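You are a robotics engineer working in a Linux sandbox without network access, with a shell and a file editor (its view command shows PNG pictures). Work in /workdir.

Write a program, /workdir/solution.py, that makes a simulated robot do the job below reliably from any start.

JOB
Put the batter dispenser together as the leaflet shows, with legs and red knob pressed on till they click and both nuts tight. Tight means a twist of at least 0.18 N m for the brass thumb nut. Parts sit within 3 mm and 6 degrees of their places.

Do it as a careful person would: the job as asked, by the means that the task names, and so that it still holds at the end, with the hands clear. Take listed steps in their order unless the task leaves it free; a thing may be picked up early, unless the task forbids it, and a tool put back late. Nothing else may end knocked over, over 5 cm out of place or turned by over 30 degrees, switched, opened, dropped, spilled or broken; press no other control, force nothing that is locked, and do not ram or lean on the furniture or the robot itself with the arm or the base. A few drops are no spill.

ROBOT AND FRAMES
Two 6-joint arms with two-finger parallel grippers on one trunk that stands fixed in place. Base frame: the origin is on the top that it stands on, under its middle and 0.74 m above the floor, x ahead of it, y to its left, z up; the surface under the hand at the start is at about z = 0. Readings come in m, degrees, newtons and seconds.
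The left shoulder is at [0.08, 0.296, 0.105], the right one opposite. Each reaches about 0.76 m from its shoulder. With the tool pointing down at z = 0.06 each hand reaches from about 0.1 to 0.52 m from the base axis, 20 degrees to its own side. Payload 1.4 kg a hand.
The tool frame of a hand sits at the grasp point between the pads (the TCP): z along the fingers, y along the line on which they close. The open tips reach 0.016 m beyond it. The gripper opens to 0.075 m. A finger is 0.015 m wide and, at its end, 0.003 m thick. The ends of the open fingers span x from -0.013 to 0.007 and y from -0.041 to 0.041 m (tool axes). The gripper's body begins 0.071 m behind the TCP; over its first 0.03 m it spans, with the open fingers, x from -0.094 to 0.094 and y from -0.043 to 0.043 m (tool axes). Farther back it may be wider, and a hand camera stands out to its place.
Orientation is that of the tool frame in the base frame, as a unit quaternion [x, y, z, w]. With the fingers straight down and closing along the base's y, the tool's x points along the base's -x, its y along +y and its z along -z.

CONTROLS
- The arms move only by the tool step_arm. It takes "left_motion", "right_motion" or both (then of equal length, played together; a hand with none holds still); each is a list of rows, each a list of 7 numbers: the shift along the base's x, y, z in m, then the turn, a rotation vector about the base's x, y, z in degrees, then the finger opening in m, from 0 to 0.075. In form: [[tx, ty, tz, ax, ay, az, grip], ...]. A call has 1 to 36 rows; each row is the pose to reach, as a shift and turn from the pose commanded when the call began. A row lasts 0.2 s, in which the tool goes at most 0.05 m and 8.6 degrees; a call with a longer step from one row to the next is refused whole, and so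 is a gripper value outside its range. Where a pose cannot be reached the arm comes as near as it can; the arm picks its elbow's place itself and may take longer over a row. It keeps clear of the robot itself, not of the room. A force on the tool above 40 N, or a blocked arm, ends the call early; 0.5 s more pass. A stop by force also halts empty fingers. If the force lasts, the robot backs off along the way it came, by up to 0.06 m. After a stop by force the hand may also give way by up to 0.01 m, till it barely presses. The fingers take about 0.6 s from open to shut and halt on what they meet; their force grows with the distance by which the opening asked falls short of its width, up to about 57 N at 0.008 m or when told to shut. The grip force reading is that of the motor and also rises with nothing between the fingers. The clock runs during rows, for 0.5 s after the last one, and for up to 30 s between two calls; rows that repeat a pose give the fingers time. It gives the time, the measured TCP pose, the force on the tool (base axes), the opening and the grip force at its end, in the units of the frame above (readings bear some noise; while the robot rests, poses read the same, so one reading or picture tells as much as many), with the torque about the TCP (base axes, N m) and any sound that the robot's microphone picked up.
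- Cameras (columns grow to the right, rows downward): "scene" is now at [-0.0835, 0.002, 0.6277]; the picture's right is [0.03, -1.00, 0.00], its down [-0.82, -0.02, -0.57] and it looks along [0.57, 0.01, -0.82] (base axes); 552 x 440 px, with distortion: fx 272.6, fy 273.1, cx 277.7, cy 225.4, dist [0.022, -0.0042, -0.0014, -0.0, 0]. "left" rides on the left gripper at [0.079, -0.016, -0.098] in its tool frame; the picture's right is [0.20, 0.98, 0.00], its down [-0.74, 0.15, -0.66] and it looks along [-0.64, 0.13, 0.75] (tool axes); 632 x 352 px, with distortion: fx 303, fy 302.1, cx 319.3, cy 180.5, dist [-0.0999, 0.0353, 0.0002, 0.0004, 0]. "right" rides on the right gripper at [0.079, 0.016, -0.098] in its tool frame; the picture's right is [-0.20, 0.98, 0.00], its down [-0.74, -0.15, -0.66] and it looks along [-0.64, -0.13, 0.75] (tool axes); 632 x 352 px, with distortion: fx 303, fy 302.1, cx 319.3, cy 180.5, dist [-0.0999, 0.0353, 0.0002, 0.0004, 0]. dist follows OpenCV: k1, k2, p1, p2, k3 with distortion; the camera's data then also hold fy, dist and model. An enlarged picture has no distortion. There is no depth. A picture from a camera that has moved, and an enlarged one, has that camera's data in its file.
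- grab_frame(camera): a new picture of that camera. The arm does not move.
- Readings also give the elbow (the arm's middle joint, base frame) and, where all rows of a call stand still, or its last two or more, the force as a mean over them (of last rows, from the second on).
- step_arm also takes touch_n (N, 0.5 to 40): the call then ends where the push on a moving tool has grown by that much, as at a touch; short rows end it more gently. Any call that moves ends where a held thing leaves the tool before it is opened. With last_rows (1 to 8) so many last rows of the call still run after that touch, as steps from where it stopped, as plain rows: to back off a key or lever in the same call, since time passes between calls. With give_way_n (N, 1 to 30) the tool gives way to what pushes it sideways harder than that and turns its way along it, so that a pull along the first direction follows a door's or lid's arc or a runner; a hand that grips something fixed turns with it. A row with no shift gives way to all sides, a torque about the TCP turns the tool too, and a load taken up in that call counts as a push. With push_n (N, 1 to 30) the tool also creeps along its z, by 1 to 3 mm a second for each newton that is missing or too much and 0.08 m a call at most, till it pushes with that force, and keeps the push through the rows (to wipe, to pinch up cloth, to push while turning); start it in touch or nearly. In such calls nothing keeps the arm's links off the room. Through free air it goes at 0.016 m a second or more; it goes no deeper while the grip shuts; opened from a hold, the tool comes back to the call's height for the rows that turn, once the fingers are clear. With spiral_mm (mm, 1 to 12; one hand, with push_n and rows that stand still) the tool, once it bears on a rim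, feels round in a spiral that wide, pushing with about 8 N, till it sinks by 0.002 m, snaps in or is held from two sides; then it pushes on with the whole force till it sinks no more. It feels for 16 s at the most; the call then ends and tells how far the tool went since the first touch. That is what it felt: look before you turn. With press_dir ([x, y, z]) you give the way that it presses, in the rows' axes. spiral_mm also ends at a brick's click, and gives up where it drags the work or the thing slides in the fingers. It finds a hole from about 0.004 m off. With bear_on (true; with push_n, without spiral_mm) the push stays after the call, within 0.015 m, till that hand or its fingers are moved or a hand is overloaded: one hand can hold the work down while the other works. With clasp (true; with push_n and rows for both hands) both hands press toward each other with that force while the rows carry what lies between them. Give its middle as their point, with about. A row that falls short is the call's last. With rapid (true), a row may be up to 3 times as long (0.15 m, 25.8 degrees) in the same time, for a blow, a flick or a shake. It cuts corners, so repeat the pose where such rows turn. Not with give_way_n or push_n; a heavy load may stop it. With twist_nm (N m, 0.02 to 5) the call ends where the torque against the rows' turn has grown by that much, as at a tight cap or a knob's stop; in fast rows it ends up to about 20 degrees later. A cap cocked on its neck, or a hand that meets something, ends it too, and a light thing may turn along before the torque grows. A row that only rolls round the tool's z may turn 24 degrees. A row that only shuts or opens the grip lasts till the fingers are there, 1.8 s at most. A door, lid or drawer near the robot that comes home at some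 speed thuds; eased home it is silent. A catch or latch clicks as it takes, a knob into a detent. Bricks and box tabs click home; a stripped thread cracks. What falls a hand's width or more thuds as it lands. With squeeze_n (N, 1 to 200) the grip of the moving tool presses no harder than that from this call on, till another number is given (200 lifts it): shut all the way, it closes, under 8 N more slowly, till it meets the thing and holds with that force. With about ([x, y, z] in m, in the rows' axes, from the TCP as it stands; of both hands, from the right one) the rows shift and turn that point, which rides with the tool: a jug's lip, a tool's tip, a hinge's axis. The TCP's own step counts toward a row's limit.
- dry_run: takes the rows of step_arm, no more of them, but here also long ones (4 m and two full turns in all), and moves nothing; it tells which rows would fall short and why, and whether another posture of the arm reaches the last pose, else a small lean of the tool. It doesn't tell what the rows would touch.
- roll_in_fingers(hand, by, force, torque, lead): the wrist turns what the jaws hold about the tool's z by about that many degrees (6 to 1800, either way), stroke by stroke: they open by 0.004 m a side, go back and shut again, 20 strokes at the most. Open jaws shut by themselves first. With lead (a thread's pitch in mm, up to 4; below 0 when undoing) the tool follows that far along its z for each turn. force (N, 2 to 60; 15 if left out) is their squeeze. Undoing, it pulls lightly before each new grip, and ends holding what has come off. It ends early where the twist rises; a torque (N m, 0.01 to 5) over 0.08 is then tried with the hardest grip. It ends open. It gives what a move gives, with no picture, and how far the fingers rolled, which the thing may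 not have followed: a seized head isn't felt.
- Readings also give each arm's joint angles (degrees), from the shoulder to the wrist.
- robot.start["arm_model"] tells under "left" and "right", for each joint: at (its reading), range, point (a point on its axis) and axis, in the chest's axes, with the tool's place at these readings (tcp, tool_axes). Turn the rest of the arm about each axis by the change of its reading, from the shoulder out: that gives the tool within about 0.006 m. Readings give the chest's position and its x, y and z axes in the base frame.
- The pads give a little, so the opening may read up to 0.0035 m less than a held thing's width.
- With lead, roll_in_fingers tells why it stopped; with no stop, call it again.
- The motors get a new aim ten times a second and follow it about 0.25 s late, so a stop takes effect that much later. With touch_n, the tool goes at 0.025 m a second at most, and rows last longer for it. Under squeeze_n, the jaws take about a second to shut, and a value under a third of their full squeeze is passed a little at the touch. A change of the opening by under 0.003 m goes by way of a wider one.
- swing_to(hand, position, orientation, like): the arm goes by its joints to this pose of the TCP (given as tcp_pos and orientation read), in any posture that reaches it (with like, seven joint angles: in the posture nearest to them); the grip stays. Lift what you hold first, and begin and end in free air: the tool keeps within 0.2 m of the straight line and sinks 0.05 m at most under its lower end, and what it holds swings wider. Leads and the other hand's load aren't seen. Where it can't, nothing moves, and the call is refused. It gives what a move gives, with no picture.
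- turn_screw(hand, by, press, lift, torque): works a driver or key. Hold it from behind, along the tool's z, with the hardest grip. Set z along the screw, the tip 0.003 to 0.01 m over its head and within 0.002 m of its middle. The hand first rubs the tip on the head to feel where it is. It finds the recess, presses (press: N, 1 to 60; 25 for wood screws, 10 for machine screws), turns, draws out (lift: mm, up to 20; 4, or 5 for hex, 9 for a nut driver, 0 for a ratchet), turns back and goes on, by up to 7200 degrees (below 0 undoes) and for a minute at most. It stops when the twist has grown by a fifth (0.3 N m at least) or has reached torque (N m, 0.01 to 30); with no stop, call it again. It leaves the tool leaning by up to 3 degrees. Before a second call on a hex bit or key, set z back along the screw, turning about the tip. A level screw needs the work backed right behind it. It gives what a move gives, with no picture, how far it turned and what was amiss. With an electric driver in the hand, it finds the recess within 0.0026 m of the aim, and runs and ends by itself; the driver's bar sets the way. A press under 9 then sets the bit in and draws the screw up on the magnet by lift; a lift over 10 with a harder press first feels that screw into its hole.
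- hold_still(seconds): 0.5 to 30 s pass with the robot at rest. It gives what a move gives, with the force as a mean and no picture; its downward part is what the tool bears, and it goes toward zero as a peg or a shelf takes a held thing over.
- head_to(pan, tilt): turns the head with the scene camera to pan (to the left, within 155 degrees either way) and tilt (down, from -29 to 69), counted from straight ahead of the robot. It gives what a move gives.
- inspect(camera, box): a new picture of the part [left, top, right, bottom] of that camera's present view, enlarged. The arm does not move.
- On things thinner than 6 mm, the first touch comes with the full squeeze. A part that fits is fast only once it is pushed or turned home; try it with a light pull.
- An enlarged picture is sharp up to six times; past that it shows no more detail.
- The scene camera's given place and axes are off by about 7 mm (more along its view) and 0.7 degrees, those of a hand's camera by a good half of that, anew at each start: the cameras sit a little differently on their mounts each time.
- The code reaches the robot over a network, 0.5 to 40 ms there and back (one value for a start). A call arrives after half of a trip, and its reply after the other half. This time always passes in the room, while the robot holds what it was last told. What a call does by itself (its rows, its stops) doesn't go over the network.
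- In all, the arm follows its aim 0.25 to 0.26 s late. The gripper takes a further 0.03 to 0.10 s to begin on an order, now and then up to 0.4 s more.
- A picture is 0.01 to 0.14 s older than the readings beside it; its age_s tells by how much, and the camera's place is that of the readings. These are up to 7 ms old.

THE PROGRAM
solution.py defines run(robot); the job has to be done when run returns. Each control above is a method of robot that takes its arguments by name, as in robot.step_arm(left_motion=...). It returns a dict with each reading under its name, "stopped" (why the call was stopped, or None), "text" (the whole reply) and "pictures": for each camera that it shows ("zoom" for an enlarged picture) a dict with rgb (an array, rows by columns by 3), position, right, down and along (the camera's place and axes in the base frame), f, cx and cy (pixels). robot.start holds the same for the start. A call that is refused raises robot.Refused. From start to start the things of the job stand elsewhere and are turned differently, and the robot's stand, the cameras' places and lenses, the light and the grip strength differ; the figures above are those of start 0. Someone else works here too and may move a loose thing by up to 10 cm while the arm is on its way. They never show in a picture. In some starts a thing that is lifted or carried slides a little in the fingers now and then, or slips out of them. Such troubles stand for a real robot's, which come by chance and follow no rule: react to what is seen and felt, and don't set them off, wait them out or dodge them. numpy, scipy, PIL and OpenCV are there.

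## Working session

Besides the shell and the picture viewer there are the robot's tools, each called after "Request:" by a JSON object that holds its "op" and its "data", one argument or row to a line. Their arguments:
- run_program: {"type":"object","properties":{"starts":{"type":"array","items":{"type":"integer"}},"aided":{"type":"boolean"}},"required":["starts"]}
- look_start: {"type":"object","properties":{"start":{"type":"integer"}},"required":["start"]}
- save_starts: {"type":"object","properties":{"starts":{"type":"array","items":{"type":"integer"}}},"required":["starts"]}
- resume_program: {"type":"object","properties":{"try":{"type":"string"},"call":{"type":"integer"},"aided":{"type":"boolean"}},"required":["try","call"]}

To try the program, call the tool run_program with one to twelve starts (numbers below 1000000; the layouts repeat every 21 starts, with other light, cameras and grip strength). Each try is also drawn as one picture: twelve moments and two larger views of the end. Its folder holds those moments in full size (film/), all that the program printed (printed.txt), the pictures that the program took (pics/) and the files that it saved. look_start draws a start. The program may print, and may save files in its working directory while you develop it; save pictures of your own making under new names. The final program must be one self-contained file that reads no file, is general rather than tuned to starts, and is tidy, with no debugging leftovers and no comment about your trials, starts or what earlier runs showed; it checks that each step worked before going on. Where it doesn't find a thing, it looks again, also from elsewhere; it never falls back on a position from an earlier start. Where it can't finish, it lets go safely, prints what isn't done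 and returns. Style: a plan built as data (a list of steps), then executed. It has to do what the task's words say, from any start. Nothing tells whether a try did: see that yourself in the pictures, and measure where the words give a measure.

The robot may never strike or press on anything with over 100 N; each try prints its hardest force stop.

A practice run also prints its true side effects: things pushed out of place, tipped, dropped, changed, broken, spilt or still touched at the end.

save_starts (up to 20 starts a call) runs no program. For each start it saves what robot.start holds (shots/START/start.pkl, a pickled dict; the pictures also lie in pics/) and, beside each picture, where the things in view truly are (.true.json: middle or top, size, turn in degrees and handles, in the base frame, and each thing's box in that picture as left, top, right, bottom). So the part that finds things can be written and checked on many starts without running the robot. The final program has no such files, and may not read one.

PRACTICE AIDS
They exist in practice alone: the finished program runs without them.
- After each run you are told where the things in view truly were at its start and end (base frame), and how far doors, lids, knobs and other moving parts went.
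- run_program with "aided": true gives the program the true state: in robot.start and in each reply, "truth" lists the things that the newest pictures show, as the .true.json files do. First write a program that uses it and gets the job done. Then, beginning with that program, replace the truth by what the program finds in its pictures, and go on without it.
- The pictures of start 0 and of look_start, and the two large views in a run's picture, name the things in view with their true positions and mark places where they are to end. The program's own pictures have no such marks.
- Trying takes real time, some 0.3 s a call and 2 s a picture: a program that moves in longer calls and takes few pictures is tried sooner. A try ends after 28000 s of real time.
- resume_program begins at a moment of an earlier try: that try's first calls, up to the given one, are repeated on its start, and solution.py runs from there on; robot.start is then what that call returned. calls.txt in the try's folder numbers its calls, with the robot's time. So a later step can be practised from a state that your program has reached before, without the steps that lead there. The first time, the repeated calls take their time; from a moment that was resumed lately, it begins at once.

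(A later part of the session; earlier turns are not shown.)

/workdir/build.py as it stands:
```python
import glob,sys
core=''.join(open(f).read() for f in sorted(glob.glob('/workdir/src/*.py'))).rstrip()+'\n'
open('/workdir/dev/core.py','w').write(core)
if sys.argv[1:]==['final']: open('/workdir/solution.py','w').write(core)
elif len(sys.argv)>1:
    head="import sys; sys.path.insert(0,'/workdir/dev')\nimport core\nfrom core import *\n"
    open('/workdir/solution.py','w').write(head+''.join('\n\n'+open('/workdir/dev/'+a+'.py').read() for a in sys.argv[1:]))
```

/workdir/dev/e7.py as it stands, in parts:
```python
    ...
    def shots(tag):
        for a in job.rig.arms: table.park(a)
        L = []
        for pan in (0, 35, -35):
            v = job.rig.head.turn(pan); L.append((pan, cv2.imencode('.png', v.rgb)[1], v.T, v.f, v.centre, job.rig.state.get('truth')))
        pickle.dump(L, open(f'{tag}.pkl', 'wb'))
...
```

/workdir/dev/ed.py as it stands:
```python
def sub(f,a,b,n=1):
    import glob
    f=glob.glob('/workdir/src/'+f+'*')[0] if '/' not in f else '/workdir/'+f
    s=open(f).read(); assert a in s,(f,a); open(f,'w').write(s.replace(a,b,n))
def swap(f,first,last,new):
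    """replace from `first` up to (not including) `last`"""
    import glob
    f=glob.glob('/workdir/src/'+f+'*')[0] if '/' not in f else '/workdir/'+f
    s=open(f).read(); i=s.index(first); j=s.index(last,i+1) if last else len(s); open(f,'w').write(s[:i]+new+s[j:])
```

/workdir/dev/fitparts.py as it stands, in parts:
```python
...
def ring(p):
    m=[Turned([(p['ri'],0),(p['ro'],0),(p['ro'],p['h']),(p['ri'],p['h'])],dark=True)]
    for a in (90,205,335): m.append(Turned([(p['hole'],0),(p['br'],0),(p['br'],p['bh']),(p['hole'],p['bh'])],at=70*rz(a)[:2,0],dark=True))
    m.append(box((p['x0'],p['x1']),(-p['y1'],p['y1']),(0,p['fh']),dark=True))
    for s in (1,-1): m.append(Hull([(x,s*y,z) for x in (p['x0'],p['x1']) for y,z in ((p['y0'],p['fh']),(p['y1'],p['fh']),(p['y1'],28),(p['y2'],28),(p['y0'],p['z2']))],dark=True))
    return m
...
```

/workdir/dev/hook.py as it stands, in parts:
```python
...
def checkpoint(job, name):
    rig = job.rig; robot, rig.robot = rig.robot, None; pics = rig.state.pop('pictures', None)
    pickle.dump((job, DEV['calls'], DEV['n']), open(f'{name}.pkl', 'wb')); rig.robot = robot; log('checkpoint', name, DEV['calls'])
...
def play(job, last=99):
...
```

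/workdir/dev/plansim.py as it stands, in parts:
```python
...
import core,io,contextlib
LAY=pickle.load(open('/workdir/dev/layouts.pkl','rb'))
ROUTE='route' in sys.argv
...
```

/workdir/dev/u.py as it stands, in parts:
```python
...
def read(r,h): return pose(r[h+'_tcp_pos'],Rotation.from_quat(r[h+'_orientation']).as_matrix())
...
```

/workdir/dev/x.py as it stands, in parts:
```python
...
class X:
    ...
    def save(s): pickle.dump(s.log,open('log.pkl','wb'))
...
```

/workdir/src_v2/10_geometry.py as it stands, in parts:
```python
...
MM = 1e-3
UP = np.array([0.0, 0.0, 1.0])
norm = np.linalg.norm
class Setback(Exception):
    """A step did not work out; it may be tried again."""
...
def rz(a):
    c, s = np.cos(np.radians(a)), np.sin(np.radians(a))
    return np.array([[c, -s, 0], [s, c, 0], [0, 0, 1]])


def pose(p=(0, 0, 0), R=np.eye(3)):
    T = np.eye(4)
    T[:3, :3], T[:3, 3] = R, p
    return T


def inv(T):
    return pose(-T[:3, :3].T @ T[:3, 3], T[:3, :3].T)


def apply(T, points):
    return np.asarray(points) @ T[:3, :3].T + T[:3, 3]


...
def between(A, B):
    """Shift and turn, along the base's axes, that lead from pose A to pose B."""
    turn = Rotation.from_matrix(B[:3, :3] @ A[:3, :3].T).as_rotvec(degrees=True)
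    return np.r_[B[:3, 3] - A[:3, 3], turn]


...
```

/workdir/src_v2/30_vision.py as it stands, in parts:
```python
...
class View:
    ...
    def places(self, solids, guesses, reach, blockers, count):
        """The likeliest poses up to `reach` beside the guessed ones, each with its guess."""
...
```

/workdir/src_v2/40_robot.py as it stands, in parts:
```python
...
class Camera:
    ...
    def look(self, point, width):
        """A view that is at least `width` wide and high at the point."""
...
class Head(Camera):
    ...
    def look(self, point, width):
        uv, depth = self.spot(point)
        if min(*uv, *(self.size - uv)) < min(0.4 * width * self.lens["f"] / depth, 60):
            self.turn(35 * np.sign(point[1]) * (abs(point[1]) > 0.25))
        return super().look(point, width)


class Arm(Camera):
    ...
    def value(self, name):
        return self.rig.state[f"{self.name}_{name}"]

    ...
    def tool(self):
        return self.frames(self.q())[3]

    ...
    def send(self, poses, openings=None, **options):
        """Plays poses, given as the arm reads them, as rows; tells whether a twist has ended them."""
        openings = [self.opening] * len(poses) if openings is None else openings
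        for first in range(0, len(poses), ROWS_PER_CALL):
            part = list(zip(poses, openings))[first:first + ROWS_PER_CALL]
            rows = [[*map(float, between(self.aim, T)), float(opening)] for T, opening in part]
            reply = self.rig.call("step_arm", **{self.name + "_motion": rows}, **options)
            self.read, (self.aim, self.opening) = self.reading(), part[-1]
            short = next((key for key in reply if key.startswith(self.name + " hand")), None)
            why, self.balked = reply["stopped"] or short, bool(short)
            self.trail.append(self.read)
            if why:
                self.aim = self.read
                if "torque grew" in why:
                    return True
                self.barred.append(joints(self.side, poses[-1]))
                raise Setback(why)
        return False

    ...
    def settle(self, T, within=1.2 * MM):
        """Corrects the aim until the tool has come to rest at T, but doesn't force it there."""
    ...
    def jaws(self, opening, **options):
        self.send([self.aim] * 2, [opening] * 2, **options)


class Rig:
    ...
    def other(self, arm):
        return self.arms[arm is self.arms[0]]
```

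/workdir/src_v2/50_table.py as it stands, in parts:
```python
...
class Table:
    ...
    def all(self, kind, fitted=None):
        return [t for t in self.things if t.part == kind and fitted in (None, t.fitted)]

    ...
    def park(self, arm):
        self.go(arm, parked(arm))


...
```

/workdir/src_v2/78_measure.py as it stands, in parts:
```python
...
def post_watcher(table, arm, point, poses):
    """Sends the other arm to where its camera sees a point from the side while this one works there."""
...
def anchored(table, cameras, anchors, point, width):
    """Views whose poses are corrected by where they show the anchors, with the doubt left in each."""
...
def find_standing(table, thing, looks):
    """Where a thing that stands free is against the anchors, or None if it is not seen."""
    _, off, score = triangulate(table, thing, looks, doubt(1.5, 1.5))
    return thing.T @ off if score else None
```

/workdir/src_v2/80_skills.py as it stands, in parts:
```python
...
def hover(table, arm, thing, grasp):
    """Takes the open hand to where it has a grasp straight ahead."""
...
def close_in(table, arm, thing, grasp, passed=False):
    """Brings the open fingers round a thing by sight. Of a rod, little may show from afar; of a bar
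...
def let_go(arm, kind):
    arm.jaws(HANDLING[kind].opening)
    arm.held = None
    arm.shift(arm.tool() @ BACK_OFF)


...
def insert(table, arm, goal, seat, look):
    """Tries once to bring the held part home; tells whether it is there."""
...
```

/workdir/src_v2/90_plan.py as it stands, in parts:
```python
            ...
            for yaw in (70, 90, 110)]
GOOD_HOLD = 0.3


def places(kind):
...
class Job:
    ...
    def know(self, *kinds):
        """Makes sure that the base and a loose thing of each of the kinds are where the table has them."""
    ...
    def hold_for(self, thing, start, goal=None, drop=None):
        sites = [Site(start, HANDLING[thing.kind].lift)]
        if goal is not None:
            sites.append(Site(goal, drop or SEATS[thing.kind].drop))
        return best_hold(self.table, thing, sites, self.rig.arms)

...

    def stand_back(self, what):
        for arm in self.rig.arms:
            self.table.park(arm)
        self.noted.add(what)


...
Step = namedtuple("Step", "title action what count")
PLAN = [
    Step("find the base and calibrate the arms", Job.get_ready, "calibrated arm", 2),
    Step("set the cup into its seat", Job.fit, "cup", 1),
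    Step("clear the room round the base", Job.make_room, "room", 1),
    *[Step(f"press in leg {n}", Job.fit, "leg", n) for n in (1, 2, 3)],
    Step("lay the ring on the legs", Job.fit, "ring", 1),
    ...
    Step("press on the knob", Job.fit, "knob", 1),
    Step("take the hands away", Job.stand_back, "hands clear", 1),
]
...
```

View /workdir/runs/049_start135/film.png

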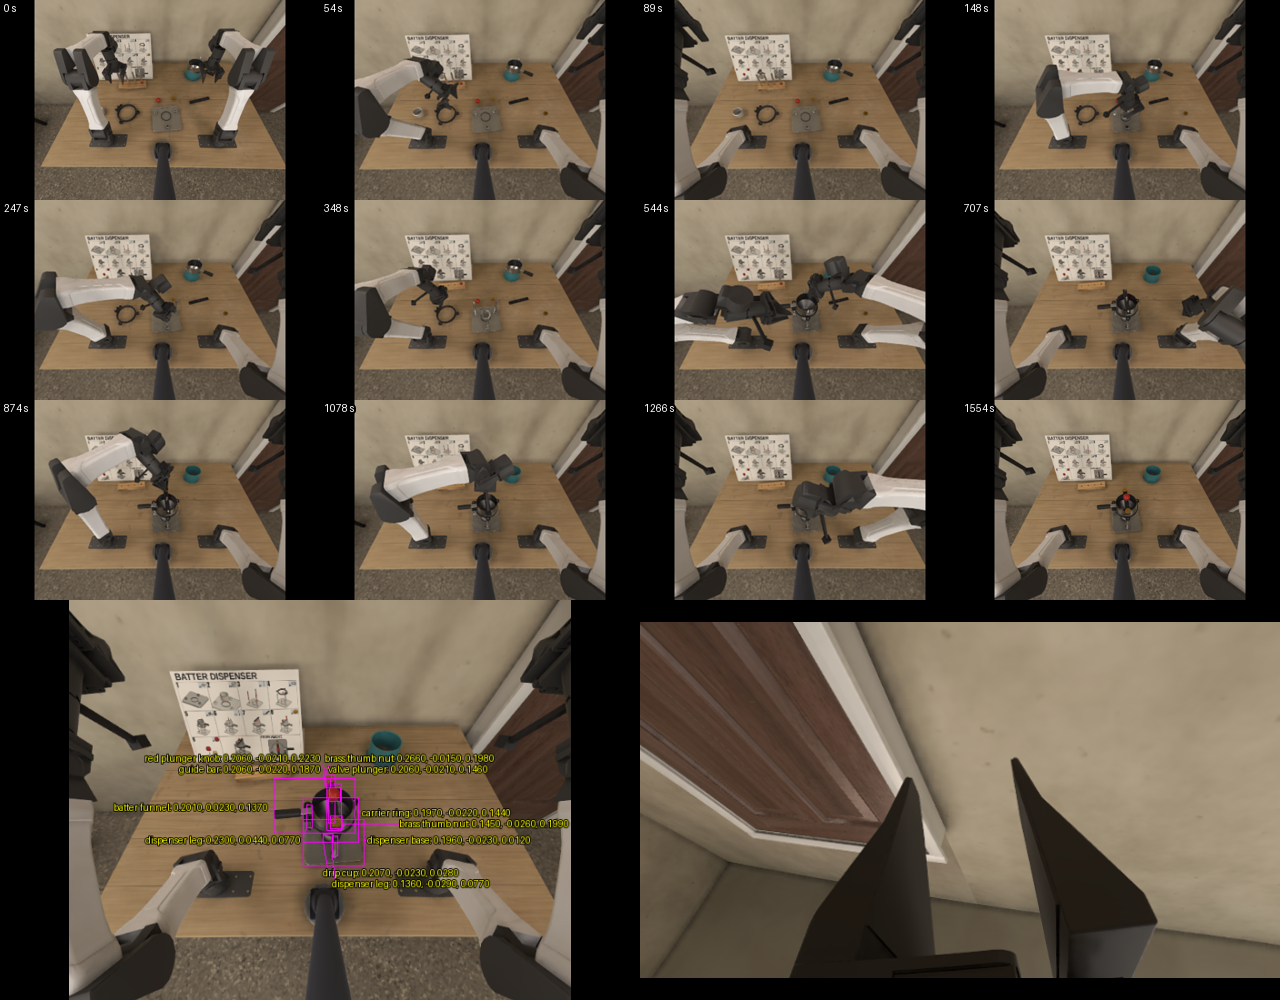

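```bash
cd /workdir && cat > tools/tol.py <<'E'
"""reads 'truly, at the end' lines from stdin-like file, prints offsets from the nominal places"""
import re,sys,numpy as np
NOM={'drip cup':[(0,0,28)],'carrier ring':[None],'valve plunger':[(0,0,146)],'guide bar':[(0,0,187)],'red plunger knob':[(0,0,223)],'brass thumb nut':[(0,61,198.5),(0,-61,198.5)],
 'dispenser leg':[(70*np.cos(np.radians(a)),70*np.sin(np.radians(a)),77) for a in (90,205,335)],'batter funnel':[(44.3,0,137)]}
NOM['carrier ring']=[(0,9.3,144)]
for line in open(sys.argv[1]):
    tag,line=line.split(':',1); it=[(n.strip(),np.array(eval(p))*1e3,float(y)) for n,p,y in re.findall(r'([a-z ]+) middle (\[.*?\]), turned (\S+) degrees',line)]
    _,c,y=next(x for x in it if x[0]=='dispenser base'); a=np.radians(y); R=np.array([[np.cos(a),-np.sin(a),0],[np.sin(a),np.cos(a),0],[0,0,1]]); o=c*[1,1,0]-R@[0,10,0]; out={}
    for n,p,t in it:
        if n in NOM: out[n.split()[-1]]=max(out.get(n.split()[-1],0),min(np.linalg.norm(R.T@(p-o)-q) for q in np.array(NOM[n])))
    print(tag,' '.join(f'{k} {v:.1f}' for k,v in out.items()))
E
cat > /tmp/e049.txt <<'E'
130: dispenser base middle [0.261, 0.156, 0.012], turned 83.0 degrees; drip cup middle [0.271, 0.155, 0.028], turned -85.0 degrees; carrier ring middle [0.262, 0.156, 0.144], turned 83.0 degrees; batter funnel middle [0.276, 0.197, 0.137], turned 83.0 degrees; valve plunger middle [0.27, 0.153, 0.146], turned -59.0 degrees; guide bar middle [0.27, 0.153, 0.187], turned -7.0 degrees; brass thumb nut middle [0.331, 0.146, 0.199], turned 160.0 degrees; brass thumb nut middle [0.21, 0.161, 0.199], turned 172.0 degrees; red plunger knob middle [0.27, 0.153, 0.223], turned -136.0 degrees
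134: dispenser base middle [0.331, 0.138, 0.012], turned -100.0 degrees; drip cup middle [0.322, 0.139, 0.028], turned -53.0 degrees; carrier ring middle [0.33, 0.137, 0.144], turned -100.0 degrees; batter funnel middle [0.314, 0.097, 0.137], turned -98.0 degrees; valve plunger middle [0.321, 0.14, 0.146], turned -87.0 degrees; guide bar middle [0.32, 0.14, 0.187], turned 172.0 degrees; brass thumb nut middle [0.26, 0.149, 0.199], turned 110.0 degrees; brass thumb nut middle [0.381, 0.132, 0.199], turned 8.0 degrees; red plunger knob middle [0.321, 0.14, 0.223], turned -55.0 degrees
138: dispenser base middle [0.209, 0.048, 0.012], turned -52.0 degrees; drip cup middle [0.201, 0.041, 0.028], turned -66.0 degrees; carrier ring middle [0.209, 0.047, 0.144], turned -53.0 degrees; batter funnel middle [0.229, 0.007, 0.137], turned -53.0 degrees; valve plunger middle [0.202, 0.043, 0.146], turned -107.0 degrees; guide bar middle [0.201, 0.043, 0.187], turned 37.0 degrees; brass thumb nut middle [0.153, 0.005, 0.199], turned -168.0 degrees; brass thumb nut middle [0.25, 0.079, 0.199], turned -129.0 degrees; red plunger knob middle [0.202, 0.043, 0.223], turned 59.0 degrees
135: dispenser base middle [0.196, -0.023, 0.012], turned 95.0 degrees; drip cup middle [0.207, -0.023, 0.028], turned -65.0 degrees; carrier ring middle [0.197, -0.022, 0.144], turned 95.0 degrees; batter funnel middle [0.201, 0.023, 0.137], turned 95.0 degrees; valve plunger middle [0.206, -0.021, 0.146], turned -99.0 degrees; guide bar middle [0.206, -0.022, 0.187], turned 5.0 degrees; brass thumb nut middle [0.145, -0.026, 0.199], turned 0.0 degrees; brass thumb nut middle [0.266, -0.015, 0.198], turned 10.0 degrees; red plunger knob middle [0.206, -0.021, 0.223], turned 82.0 degrees
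142: dispenser base middle [0.272, 0.068, 0.012], turned 4.0 degrees; drip cup middle [0.274, 0.058, 0.028], turned -122.0 degrees; carrier ring middle [0.274, 0.068, 0.144], turned 5.0 degrees; batter funnel middle [0.319, 0.062, 0.137], turned 5.0 degrees; valve plunger middle [0.275, 0.059, 0.146], turned -96.0 degrees; guide bar middle [0.274, 0.058, 0.187], turned -85.0 degrees; brass thumb nut middle [0.269, 0.119, 0.199], turned 166.0 degrees; brass thumb nut middle [0.28, -0.002, 0.199], turned 142.0 degrees; red plunger knob middle [0.275, 0.059, 0.223], turned 107.0 degrees
133: dispenser base middle [0.523, 0.082, 0.012], turned -90.0 degrees; drip cup middle [0.513, 0.082, 0.028], turned -83.0 degrees; carrier ring middle [0.523, 0.081, 0.144], turned -90.0 degrees; batter funnel middle [0.514, 0.036, 0.137], turned -90.0 degrees; valve plunger middle [0.514, 0.08, 0.146], turned -148.0 degrees; guide bar middle [0.513, 0.08, 0.187], turned -180.0 degrees; brass thumb nut middle [0.453, 0.08, 0.199], turned -65.0 degrees; brass thumb nut middle [0.575, 0.081, 0.199], turned -68.0 degrees; red plunger knob middle [0.514, 0.08, 0.223], turned 98.0 degrees
132: dispenser base middle [0.4, 0.085, 0.012], turned -97.0 degrees; drip cup middle [0.389, 0.086, 0.028], turned -155.0 degrees; carrier ring middle [0.399, 0.083, 0.144], turned -97.0 degrees; batter funnel middle [0.385, 0.04, 0.137], turned -97.0 degrees; valve plunger middle [0.391, 0.084, 0.146], turned -98.0 degrees; guide bar middle [0.391, 0.085, 0.187], turned -7.0 degrees; brass thumb nut middle [0.451, 0.077, 0.199], turned -55.0 degrees; brass thumb nut middle [0.33, 0.092, 0.199], turned -138.0 degrees; red plunger knob middle [0.391, 0.084, 0.223], turned -20.0 degrees
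E
python3 tools/tol.py /tmp/e049.txt; awk '{print $4}' runs/049_start135/calls.txt | tr '\n' ' ' | sed 's/step_arm/s/g; s/inspect/i/g; s/head_to/h/g' | tr -d ' ' | fold -w 150
```

```text
130 cup 0.2 ring 0.3 funnel 1.8 plunger 2.0 bar 2.0 nut 1.5 knob 2.0
134 cup 1.1 ring 1.2 funnel 1.0 plunger 0.3 bar 1.2 nut 2.9 knob 0.3
138 cup 0.9 ring 0.8 funnel 0.6 plunger 1.5 bar 1.2 nut 1.0 knob 1.5
135 cup 1.4 ring 1.0 funnel 1.5 plunger 1.1 bar 0.1 nut 2.0 knob 1.1
142 cup 1.3 ring 2.1 funnel 2.3 plunger 2.5 bar 1.3 nut 3.2 knob 2.5
133 cup 0.0 ring 1.2 funnel 2.0 plunger 2.2 bar 2.0 nut 2.3 knob 2.2
132 cup 1.1 ring 2.1 funnel 2.3 plunger 2.4 bar 1.5 nut 1.9 knob 2.4
sssshiiiiiiiiiiiiissisiisisisisisisisissisiisisisisisisisiisiisissississisiisssiissssiissiiiiiisiisissississsisssiiisssiiissssssssssssissiisissississi
ssiiisssiiisssssssssissiisississississiiisssiiissssssssssissiisissississsssissiiisssiiissssssiiissiiiissiisissississsissiiisssiiissssssssiiissiiiiiiii
issiisississississiiisssiiisssssssiiissiiiissiisissississssissiiisssiiisssssiiissiiiissiisississississiiissiiisssiiisssssiiissiiiissiisissississsissii
issiiisssssiiissiiiissiiisissississsssisiisssssissssisssssissssisssssissssissssisssssisssssisssssissssissssissssissssissssisssssisssssisssssisssssisss
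ssissssisssssisssssssiiiissiiisissississssssisiisssssisssssssiiiissiisissississisiisssiissssiissiiissiiisissississisiisssssisssssissssisssssissssissss
isssssissssissssissssissssissssissssissssissssissssissssisssssissssisssssissssissssisssssisssssisssssisssssssiiiissiisissississssissiiisssiiisssssssss
s
```

```bash
cd /workdir && ls start0 start0/pics; python3 -c "
from PIL import Image
im=Image.open('start0/pics/000_scene.png'); print(im.size); im.resize((im.width*2,im.height*2),Image.LANCZOS).save('v/a.png')"; cat start0/pics/000_scene.json | head -c 1500; ls shots | head -3; ls shots/0/pics; cat shots/0/pics/*scene.true.json | head -c 3500
```

```text
start0:
pics

start0/pics:
000_left.json
000_left.png
000_right.json
000_right.png
000_scene.json
000_scene.png
(552, 440)
{"position": [-0.0835, 0.002, 0.6277], "right": [0.0261, -0.9997, 0.0], "down": [-0.8207, -0.0214, -0.571], "along": [0.5708, 0.0149, -0.821], "f": 272.6, "cx": 277.7, "cy": 225.4, "fy": 273.1, "dist": [0.022, -0.0042, -0.0014, -0.0, 0], "model": "radial", "age_s": 0.027}0
1
10
000_left.json
000_left.png
000_left.true.json
000_right.json
000_right.png
000_right.true.json
000_scene.json
000_scene.png
000_scene.true.json
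{"time_s": 0.0, "things": [{"name": "dispenser base", "centre": [0.255, -0.029, 0.012], "size": [0.172, 0.164, 0.024], "yaw": -108.0, "tilt": 0, "foot_top_z": [0.0, 0.024], "box": [255, 228, 336, 299]}, {"name": "drip cup", "centre": [0.282, 0.394, 0.018], "size": [0.054, 0.054, 0.036], "yaw": 159.0, "tilt": 0, "foot_top_z": [0.0, 0.036], "box": [135, 233, 149, 256]}, {"name": "carrier ring", "centre": [0.257, 0.241, 0.014], "size": [0.15, 0.143, 0.028], "yaw": -72.0, "tilt": 0, "foot_top_z": [0.0, 0.028], "box": [163, 234, 224, 284]}, {"name": "batter funnel", "centre": [0.52, -0.265, 0.07], "size": [0.207, 0.142, 0.134], "yaw": -127.0, "tilt": 0, "foot_top_z": [0.003, 0.137], "box": [345, 135, 416, 187]}, {"name": "valve plunger", "centre": [0.435, 0.16, 0.078], "size": [0.02, 0.02, 0.148], "yaw": -81.0, "tilt": 0, "foot_top_z": [0.004, 0.152], "box": [224, 167, 236, 204]}, {"name": "guide bar", "centre": [0.354, -0.339, 0.005], "size": [0.142, 0.02, 0.01], "yaw": -79.0, "tilt": 0, "foot_top_z": [0.0, 0.01], "box": [382, 224, 436, 239]}, {"name": "dispenser leg", "centre": [0.412, 0.302, 0.075], "size": [0.012, 0.012, 0.13], "yaw": -81.0, "tilt": 0, "foot_top_z": [0.01, 0.14], "box": [167, 176, 184, 208]}, {"name": "dispenser leg", "centre": [0.419, 0.255, 0.075], "size": [0.012, 0.012, 0.13], "yaw": -81.0, "tilt": 0, "foot_top_z": [0.01, 0.14], "box": [189, 183, 201, 207]}, {"name": "dispenser leg", "centre": [0.427, 0.207, 0.075], "size": [0.012, 0.012, 0.13], "yaw": -81.0, "tilt": 0, "foot_top_z": [0.01, 0.14], "box": [205, 173, 217, 205]}, {"name": "brass thumb nut", "centre": [0.086, -0.142, 0.007], "size": [0.026, 0.026, 0.013], "yaw": 37.0, "tilt": 0, "foot_top_z": [0.0, 0.013], "box": [342, 323, 355, 336]}, {"name": "brass thumb nut", "centre": [0.274, -0.259,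 0.007], "size": [0.026, 0.026, 0.013], "yaw": 61.0, "tilt": 0, "foot_top_z": [0.0, 0.013], "box": [380, 250, 391, 261]}, {"name": "red plunger knob", "centre": [0.426, -0.09, 0.013], "size": [0.03, 0.03, 0.025], "yaw": 143.0, "tilt": 0, "foot_top_z": [0.0, 0.025], "box": [312, 203, 323, 213]}, {"name": "drying block", "centre": [0.423, 0.231, 0.011], "size": [0.2, 0.056, 0.022], "yaw": -81.0, "tilt": 0, "foot_top_z": [0.0, 0.022], "box": [171, 194, 243, 220]}, {"name": "funnel rest", "centre": [0.547, -0.229, 0.038], "size": [0.128, 0.128, 0.075], "yaw": -117.0, "tilt": 0, "foot_top_z": [0.0, 0.075], "box": [339, 164, 383, 197]}, {"name": "dispenser leaflet", "centre": [0.614, 0.341, 0.133], "size": [0.42, 0.193, 0.265], "yaw": -93.0, "tilt": 0, "foot_top_z": [0.0, 0.265], "box": [89, 71, 252, 188]}]}
```

View /workdir/v/a.png

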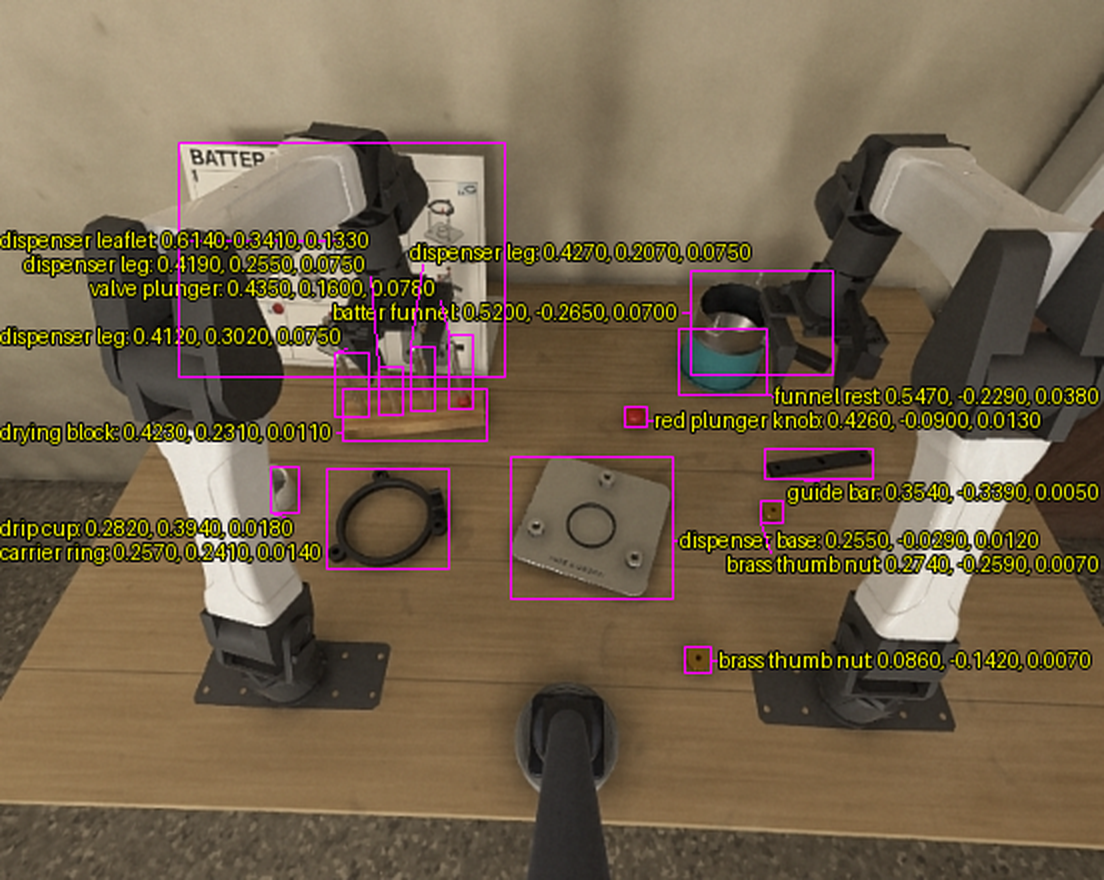

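```bash
cd /workdir && cat > tools/tol.py <<'E'
"""rows: tag | base x y yaw | legs x y ... | ring x y yaw | funnel yaw | plunger x y | bar x y | nuts x y x y"""
import sys,numpy as np
from scipy.optimize import least_squares
def R(a): a=np.radians(a); return np.array([[np.cos(a),-np.sin(a)],[np.sin(a),np.cos(a)]])
S=np.array([R(a)@[70,0] for a in (90,205,335)])
for line in open(sys.argv[1]):
    tag,*f=line.split('|'); b,legs,ring,fy,pl,bar,nuts=[np.array(x.split(),float) for x in f]; legs=legs.reshape(-1,2); nuts=nuts.reshape(-1,2)
    def res(x):
        P=x[:2]+S@R(x[2]).T; return np.r_[x[:2]+R(x[2])@[0,10]-b[:2],x[2]-b[2],np.ravel([l-P[np.linalg.norm(P-l,axis=1).argmin()] for l in legs])]
    x=least_squares(res,np.r_[b[:2]-R(b[2])@[0,10],b[2]]).x; loc=lambda p:R(-x[2])@(p-x[:2])
    n=np.array(sorted(map(loc,nuts),key=lambda p:-p[1]))-[[0,61],[0,-61]]; rg=loc(ring[:2])-R(ring[2]-x[2])@[0,9.3]
    f=lambda v:'(%4.1f %4.1f)'%tuple(v)
    print(tag,'ring',f(rg),'%4.1f'%(ring[2]-x[2]),'| funnel',f(n.mean(0)),'yaw %4.1f %4.1f'%(np.degrees((n[1,0]-n[0,0])/122),(fy[0]-x[2]+180)%360-180),'| plunger',f(loc(pl)),'bar',f(loc(bar)),'| nuts',f(n[0]),f(n[1]),'worst %.1f'%max(*np.linalg.norm(n,axis=1),np.linalg.norm(loc(pl)),np.linalg.norm(loc(bar))))
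E
cat > /tmp/e049.txt <<'E'
130|261 156 83|292 88 308 213 201 163|262 156 83|83|270 153|270 153|331 146 210 161
131|176 89 176|172 30 116 134|175 90 175|176|177 98|177 98|172 38 182 159
132|400 85 -97|460 78 353 26 368 152|399 83 -97|-97|391 84|391 85|451 77 330 92
133|523 82 -90|583 82 483 19 483 146|523 81 -90|-90|514 80|513 80|453 80 575 81
134|331 138 -100|281 82 303 207|330 137 -100|-98|321 140|320 140|260 149 381 132
135|196 -23 95|242 -83 136 -29 230 44|197 -22 95|95|206 -21|206 -22|145 -26 266 -15
136|409 3 -98|468 -5 360 -54 379 72|408 2 -99|-99|399 5|399 4|459 -5 338 14
137|369 0 4|434 -35 308 -44 365 60|370 -1 3|3|371 -9|371 -10|374 -71 367 51
138|209 48 -52|216 -26 256 85 139 74|209 47 -53|-53|202 43|201 43|153 5 250 79
140|271 108 -1|206 70 272 168|272 108 -1|-1|272 99|272 99|273 160 271 38
141|376 -112 125|445 -141 327 -147 372 -38|377 -111 126|126|385 -107|384 -107|335 -143 434 -71
142|272 68 4|339 33 212 24 268 128|274 68 5|5|275 59|274 58|269 119 280 -2
E
python3 tools/tol.py /tmp/e049.txt
```

```text
130 ring ( 0.6 -0.5)  0.2 | funnel (-0.9  0.1) yaw  0.1  0.2 | plunger (-1.4  0.5) bar (-1.4  0.5) | nuts (-1.0  0.0) (-0.7  0.1) worst 1.5
131 ring ( 1.2  0.4) -0.8 | funnel (-0.1  1.0) yaw -0.5  0.2 | plunger (-0.1  1.5) bar (-0.1  1.5) | nuts ( 0.4  0.7) (-0.6  1.3) worst 1.5
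132 ring ( 1.7 -0.1) -0.4 | funnel ( 1.3  0.6) yaw -0.4 -0.4 | plunger ( 1.7  1.1) bar ( 0.7  1.0) | nuts ( 1.7  0.5) ( 0.8  0.6) worst 2.1
133 ring ( 1.3  0.9)  0.1 | funnel ( 1.8  1.2) yaw  0.6  0.1 | plunger ( 2.3  1.2) bar ( 2.3  0.2) | nuts ( 1.1  1.2) ( 2.4  1.2) worst 2.7
134 ring ( 0.9 -0.1) -0.1 | funnel (-0.9 -0.8) yaw  1.9  1.9 | plunger (-0.5 -0.2) bar (-0.3 -1.2) | nuts (-2.9 -0.7) ( 1.2 -0.9) worst 3.0
135 ring ( 1.1 -0.2) -0.3 | funnel ( 1.8  0.5) yaw -0.1 -0.3 | plunger ( 1.3  0.1) bar ( 0.3  0.2) | nuts ( 2.0  0.3) ( 1.7  0.8) worst 2.0
136 ring ( 1.3  0.2) -0.7 | funnel ( 0.3 -0.3) yaw -0.6 -0.7 | plunger (-0.3  0.1) bar ( 0.7  0.3) | nuts ( 1.0 -0.1) (-0.4 -0.5) worst 1.0
137 ring ( 1.1 -0.4) -0.8 | funnel ( 1.1 -0.1) yaw -0.5 -0.8 | plunger ( 1.7  0.8) bar ( 1.6 -0.2) | nuts ( 1.7 -0.0) ( 0.6 -0.2) worst 1.9
138 ring ( 0.9  0.1) -0.8 | funnel ( 0.4  0.5) yaw -0.4 -0.8 | plunger (-0.1  1.5) bar (-0.7  0.7) | nuts ( 0.9  0.5) (-0.0  0.5) worst 1.5
140 ring ( 1.4  0.7)  0.3 | funnel ( 1.6  1.0) yaw  0.4  0.3 | plunger ( 1.6  1.0) bar ( 1.6  1.0) | nuts ( 1.2  1.0) ( 1.9  1.0) worst 2.2
141 ring ( 0.6 -0.8)  0.8 | funnel (-0.6  0.1) yaw  0.8  0.8 | plunger (-0.8 -0.3) bar (-0.3  0.5) | nuts (-1.4  0.3) ( 0.3 -0.1) worst 1.4
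142 ring ( 1.7  0.6)  0.9 | funnel ( 1.4  0.3) yaw  1.0  0.9 | plunger ( 1.9  0.8) bar ( 0.9 -0.1) | nuts ( 0.3  0.1) ( 2.5  0.6) worst 2.6
```

```bash
cd /workdir && python3 - <<'E'
import sys; sys.path.insert(0,'/workdir/dev')
from ed import *
sub('90','''    def stand_back(self, what):''','''    def strays(self, cameras):
        """The level shifts that would bring the two nuts to their places over the base."""
        table, base = self.table, self.table.all("base")[0]
        looks = anchored(table, cameras, [base, *table.all("leg")], apply(base.T, 0.1 * UP), 0.28)
        found = find_standing(table, table.all("funnel")[0], looks)
        if found is None:
            raise Setback("the funnel is not seen")
        top = found @ inv(places("funnel")[0])
        return np.array([between(top @ T, base.T @ T)[:3] * [1, 1, 0] for T in places("nut")])

    def centre(self, what):
        """The funnel has play in the ring. If that leaves a nut far from its place, it is moved by the knob."""
        table, knob = self.table, self.table.all("knob")[0]
        self.know()
        hold = self.hold_for(knob, knob.T)
        if not hold.arm:
            raise Setback("no way to take the knob")
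        arm, grasp = hold.arm, pose(R=rz(hold.turns[0])) @ hold.grasp
        table.park(self.rig.other(arm))
        hover(table, arm, knob, grasp)
        watcher = post_watcher(table, arm, knob.T[:3, 3] + 0.012 * UP, [arm.tool(), knob.T @ grasp])
        cameras = [*watcher, arm, self.rig.head]
        if norm(self.strays(cameras), axis=1).max() < CENTRED:
            self.noted.add(what)
            return
        close_in(table, arm, knob, grasp)
        try:
            arm.jaws(0.0)
            for _ in range(4):
                off = self.strays(cameras).mean(0)
                if norm(off) < 0.6 * MM:
                    break
                arm.settle(pose(off) @ arm.tool(), 0.5 * MM)
        finally:
            let_go(arm, "knob")

    def stand_back(self, what):''')
sub('90','GOOD_HOLD = 0.3\n','GOOD_HOLD = 0.3\nCENTRED = 2 * MM\n')
sub('90','''    Step("take the hands away"''','''    Step("centre the funnel in the ring", Job.centre, "centred funnel", 1),
    Step("take the hands away"''')
E
cat dev/full.py; grep -n "def between" -A6 src/10*; grep -n "def shifted" -A5 src/10*; grep -n "def doubt" -A8 src/10*; cat dev/plansim.py | head -70
```

```text
def run(robot):
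    play(Job(robot))
94:def between(A, B):
95-    """Shift and turn, along the base's axes, that lead from pose A to pose B."""
96-    turn = Rotation.from_matrix(B[:3, :3] @ A[:3, :3].T).as_rotvec(degrees=True)
97-    return np.r_[B[:3, 3] - A[:3, 3], turn]
98-
99-
100-def shifted(A, d):
100:def shifted(A, d):
101-    return pose(A[:3, 3] + d[:3], Rotation.from_rotvec(d[3:], degrees=True).as_matrix() @ A[:3, :3])
102-
103-
104-def line(A, B, step=0.02, turn=6.0):
105-    d = between(A, B)
122:def doubt(mm, degrees, pivot=(0, 0, 0)):
123-    """Covariance of a pose that may be off by a shift and by a turn about a pivot."""
124-    A = adjoint(pose(pivot))
125-    return A @ np.diag(np.r_[np.ones(3) * mm * MM, np.radians(np.ones(3) * degrees)] ** 2) @ A.T
126-
127-
128-# ---------------------------------------------------------------- kinematics
129-# Joints: swivel, shoulder, elbow, wrist pitch, wrist yaw, roll; side is 1 for left, -1 for right.
130-
# plansim.py [route] layout[:dyaw[:dx:dy]] ... : the plan without a robot or pictures
from u import *
import core,io,contextlib
LAY=pickle.load(open('/workdir/dev/layouts.pkl','rb'))
ROUTE='route' in sys.argv
EV=[]
class Robot:
    class Refused(Exception): pass
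    def __init__(s): s.start=pickle.load(open('/workdir/shots/0/start.pkl','rb'))
def send(arm,poses,openings=None,**k):
    for T in poses:
        if slack(joints(arm.side,T))<-.5: arm.barred.append(joints(arm.side,T)); raise Setback('limit')
    arm.read=arm.aim=poses[-1]
    if openings is not None: arm.opening=openings[-1]
    arm.rig.heard+='snap'; return False
Arm.send=send
if not ROUTE:
    Table.route=lambda s,arm,goal:[goal]
    Arm.follow=lambda arm,qs,*a,**k: (_ for _ in ()).throw(Setback('nan')) if np.isnan(qs).any() else send(arm,[chain(arm.side,qs[-1])[3]])
    core.post_watcher=lambda *a:[]
core.spot=lambda *a:True; core.holds=lambda *a:True; core.anchored=lambda *a:[]
def meas(t,arm,l): arm.held.T=arm.tool()@arm.grip; return True
core.measure=meas; core.find_standing=lambda t,th,l:th.T
def sure(s,*a):
    for t in s.table.things: t.sure=True
Survey.glance=sure; Survey.update=sure
core.screw_down=lambda t,arm,nut,g,sw: EV.append(f'sw{arm.name[0]}{sw:.0f}') if sw<70 else 0
def press(arm,goal,seat): arm.glide(goal@inv(arm.grip)); return True
core.press=press
_fetch=Job.fetch
def fetch(j,th,h): EV.append(f"{th.kind[:3]}:{h.arm.name[0]}{tilt_of(h.grasp):.0f}"+(f"({h.merit:.1f})" if h.merit<.6 else '')) if (h.merit<.6 or PB) else 0; _fetch(j,th,h)
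Job.fetch=fetch; PB=0
_pb=Job.put_by
def pb(j,th,*a):
    global PB; PB=1; r=_pb(j,th,*a); PB=0; EV.append(('^' if th.kind in('nut','knob') and th.T[2,3]>.01 else '>') if r else f'{th.kind[:3]}X'); return r
Job.put_by=pb
_to=core.take_over
def to(t,g,h): EV.append(f"HO:{h.arm.name[0]}{tilt_of(h.grasp):.0f}({h.merit:.1f})"); _to(t,g,h)
core.take_over=to
def carry_out(job,step):
    for _ in range(ATTEMPTS):
        if job.count(step.what)<step.count:
            try: step.action(job,step.what)
            except Setback as e: print(f'{step.title}: {e}'); job.recover()
    return job.count(step.what)>=step.count
def make(spec):
    n,dy,dx,dyy=(list(map(float,spec.split(':')))+[0]*3)[:4]
    job=Job(Robot()); tb=job.table; tb.things=[Thing(k,T,k=='base') for k,T in LAY[int(n)]]
    b=tb.all('base')[0]; b.T=pose([dx,dyy,0])@b.T@pose([0,.01,0],rz(dy))@pose([0,-.01,0])
    for a in job.rig.arms: a.read=a.aim=chain(a.side,parked(a))[3]; a.records=[1]
    return job
if __name__=='__main__':
  for spec in [a for a in sys.argv[1:] if a!='route']:
    job=make(spec); EV.clear(); t0=time.time(); res='ok'; out=io.StringIO()
    with contextlib.redirect_stdout(out):
        for i,step in enumerate(PLAN):
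            if not carry_out(job,step): res=f'FAIL{i}'; break
    msgs=sorted({l.split(': ')[-1][:40] for l in out.getvalue().splitlines()})
    print(spec,res,' '.join(EV[:14]),msgs or '',f'{time.time()-t0:.0f}s',flush=True)
```

```bash
cd /workdir && cat > dev/e11.py <<'E'
_strays = Job.strays
def strays(job, cameras):
    base = job.table.all('base')[0]; first = DEV['calls']; shots = []
    for cam in cameras:
        for z, w in ((.1, .28), (.01, .22), (.185, .17), (.1, 9)):
            v = cam.look(apply(base.T, z * UP), w); shots.append((cam.name, z, w, cv2.imencode('.png', v.rgb)[1], v.T, v.f, v.centre))
    truth = {(t['name'], *t['centre']): t for c, ts in DEV.get('truth', {}).items() if c > first for t in ts}
    k = DEV['ns'] = DEV.get('ns', 0) + 1; checkpoint(job, f'c{k}')
    r = None
    try:
        r = _strays(job, cameras); return r
    finally:
        pickle.dump((shots, list(truth.values()), r), open(f'c{k}.shots', 'wb'))
        log('STRAYS', k, None if r is None else [f1(-(base.T[:3, :3].T @ x)[:2] * 1e3) for x in r], [c.name for c in cameras], 'w', [round(a.value('gripper_width') * 1e3) for a in job.rig.arms])
Job.strays = strays
_centre = Job.centre
def centre(job, what):
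    DEV['nc'] = DEV.get('nc', 0) + 1; core.CENTRED = 0 if DEV['nc'] == 1 else 2 * MM
    log('CENTRE', DEV['nc']); _centre(job, what)
PLAN[-2] = PLAN[-2]._replace(action=centre)
def run(robot):
    play(Job(robot)); print('centre tries', DEV.get('nc'))
E
python3 build.py hook e11 && cd dev && python3 - <<'E'
s=open('plansim.py').read()
if 'Job.strays' not in s:
    s=s.replace("def carry_out","def strays(j,c):\n    j.n=getattr(j,'n',0)+1; return np.array([[.003,0,0]]*2)*(j.n<3)\nJob.strays=strays\ndef carry_out"); open('plansim.py','w').write(s)
E
nproc; for a in "0 1 2 3 4" "5 6 7 8 9" "10 11 12 14" "15 16 17 18 19"; do python3 plansim.py $a & done; wait
```

```text
2
15 ok fun:r54 > bar:r34(0.5)  44s
5 ok   46s
10 ok nut:r12 > bar:r12 >  51s
0 ok bar:r34 >  55s
16 ok bar:r40(0.5)  40s
11 ok   35s
6 ok bar:r20 >  45s
1 ok bar:l40(0.5) kno:r-24 >  48s
17 ok fun:r40 >  40s
7 ok bar:l40(0.6) nut:l49(0.5) swl48  41s
12 ok   46s
2 ok fun:r34 >  48s
18 ok nut:l40 >  44s
8 ok   47s
14 ok   48s
19 ok fun:r45 > bar:r45 > bar:r49(0.5)  54s
9 ok fun:r60 > bar:r45(0.5)  45s
3 ok bar:l45 > barX HO:l60(0.9) nut:r-12(0.2) >  98s
4 ok fun:r49 >  19s
```

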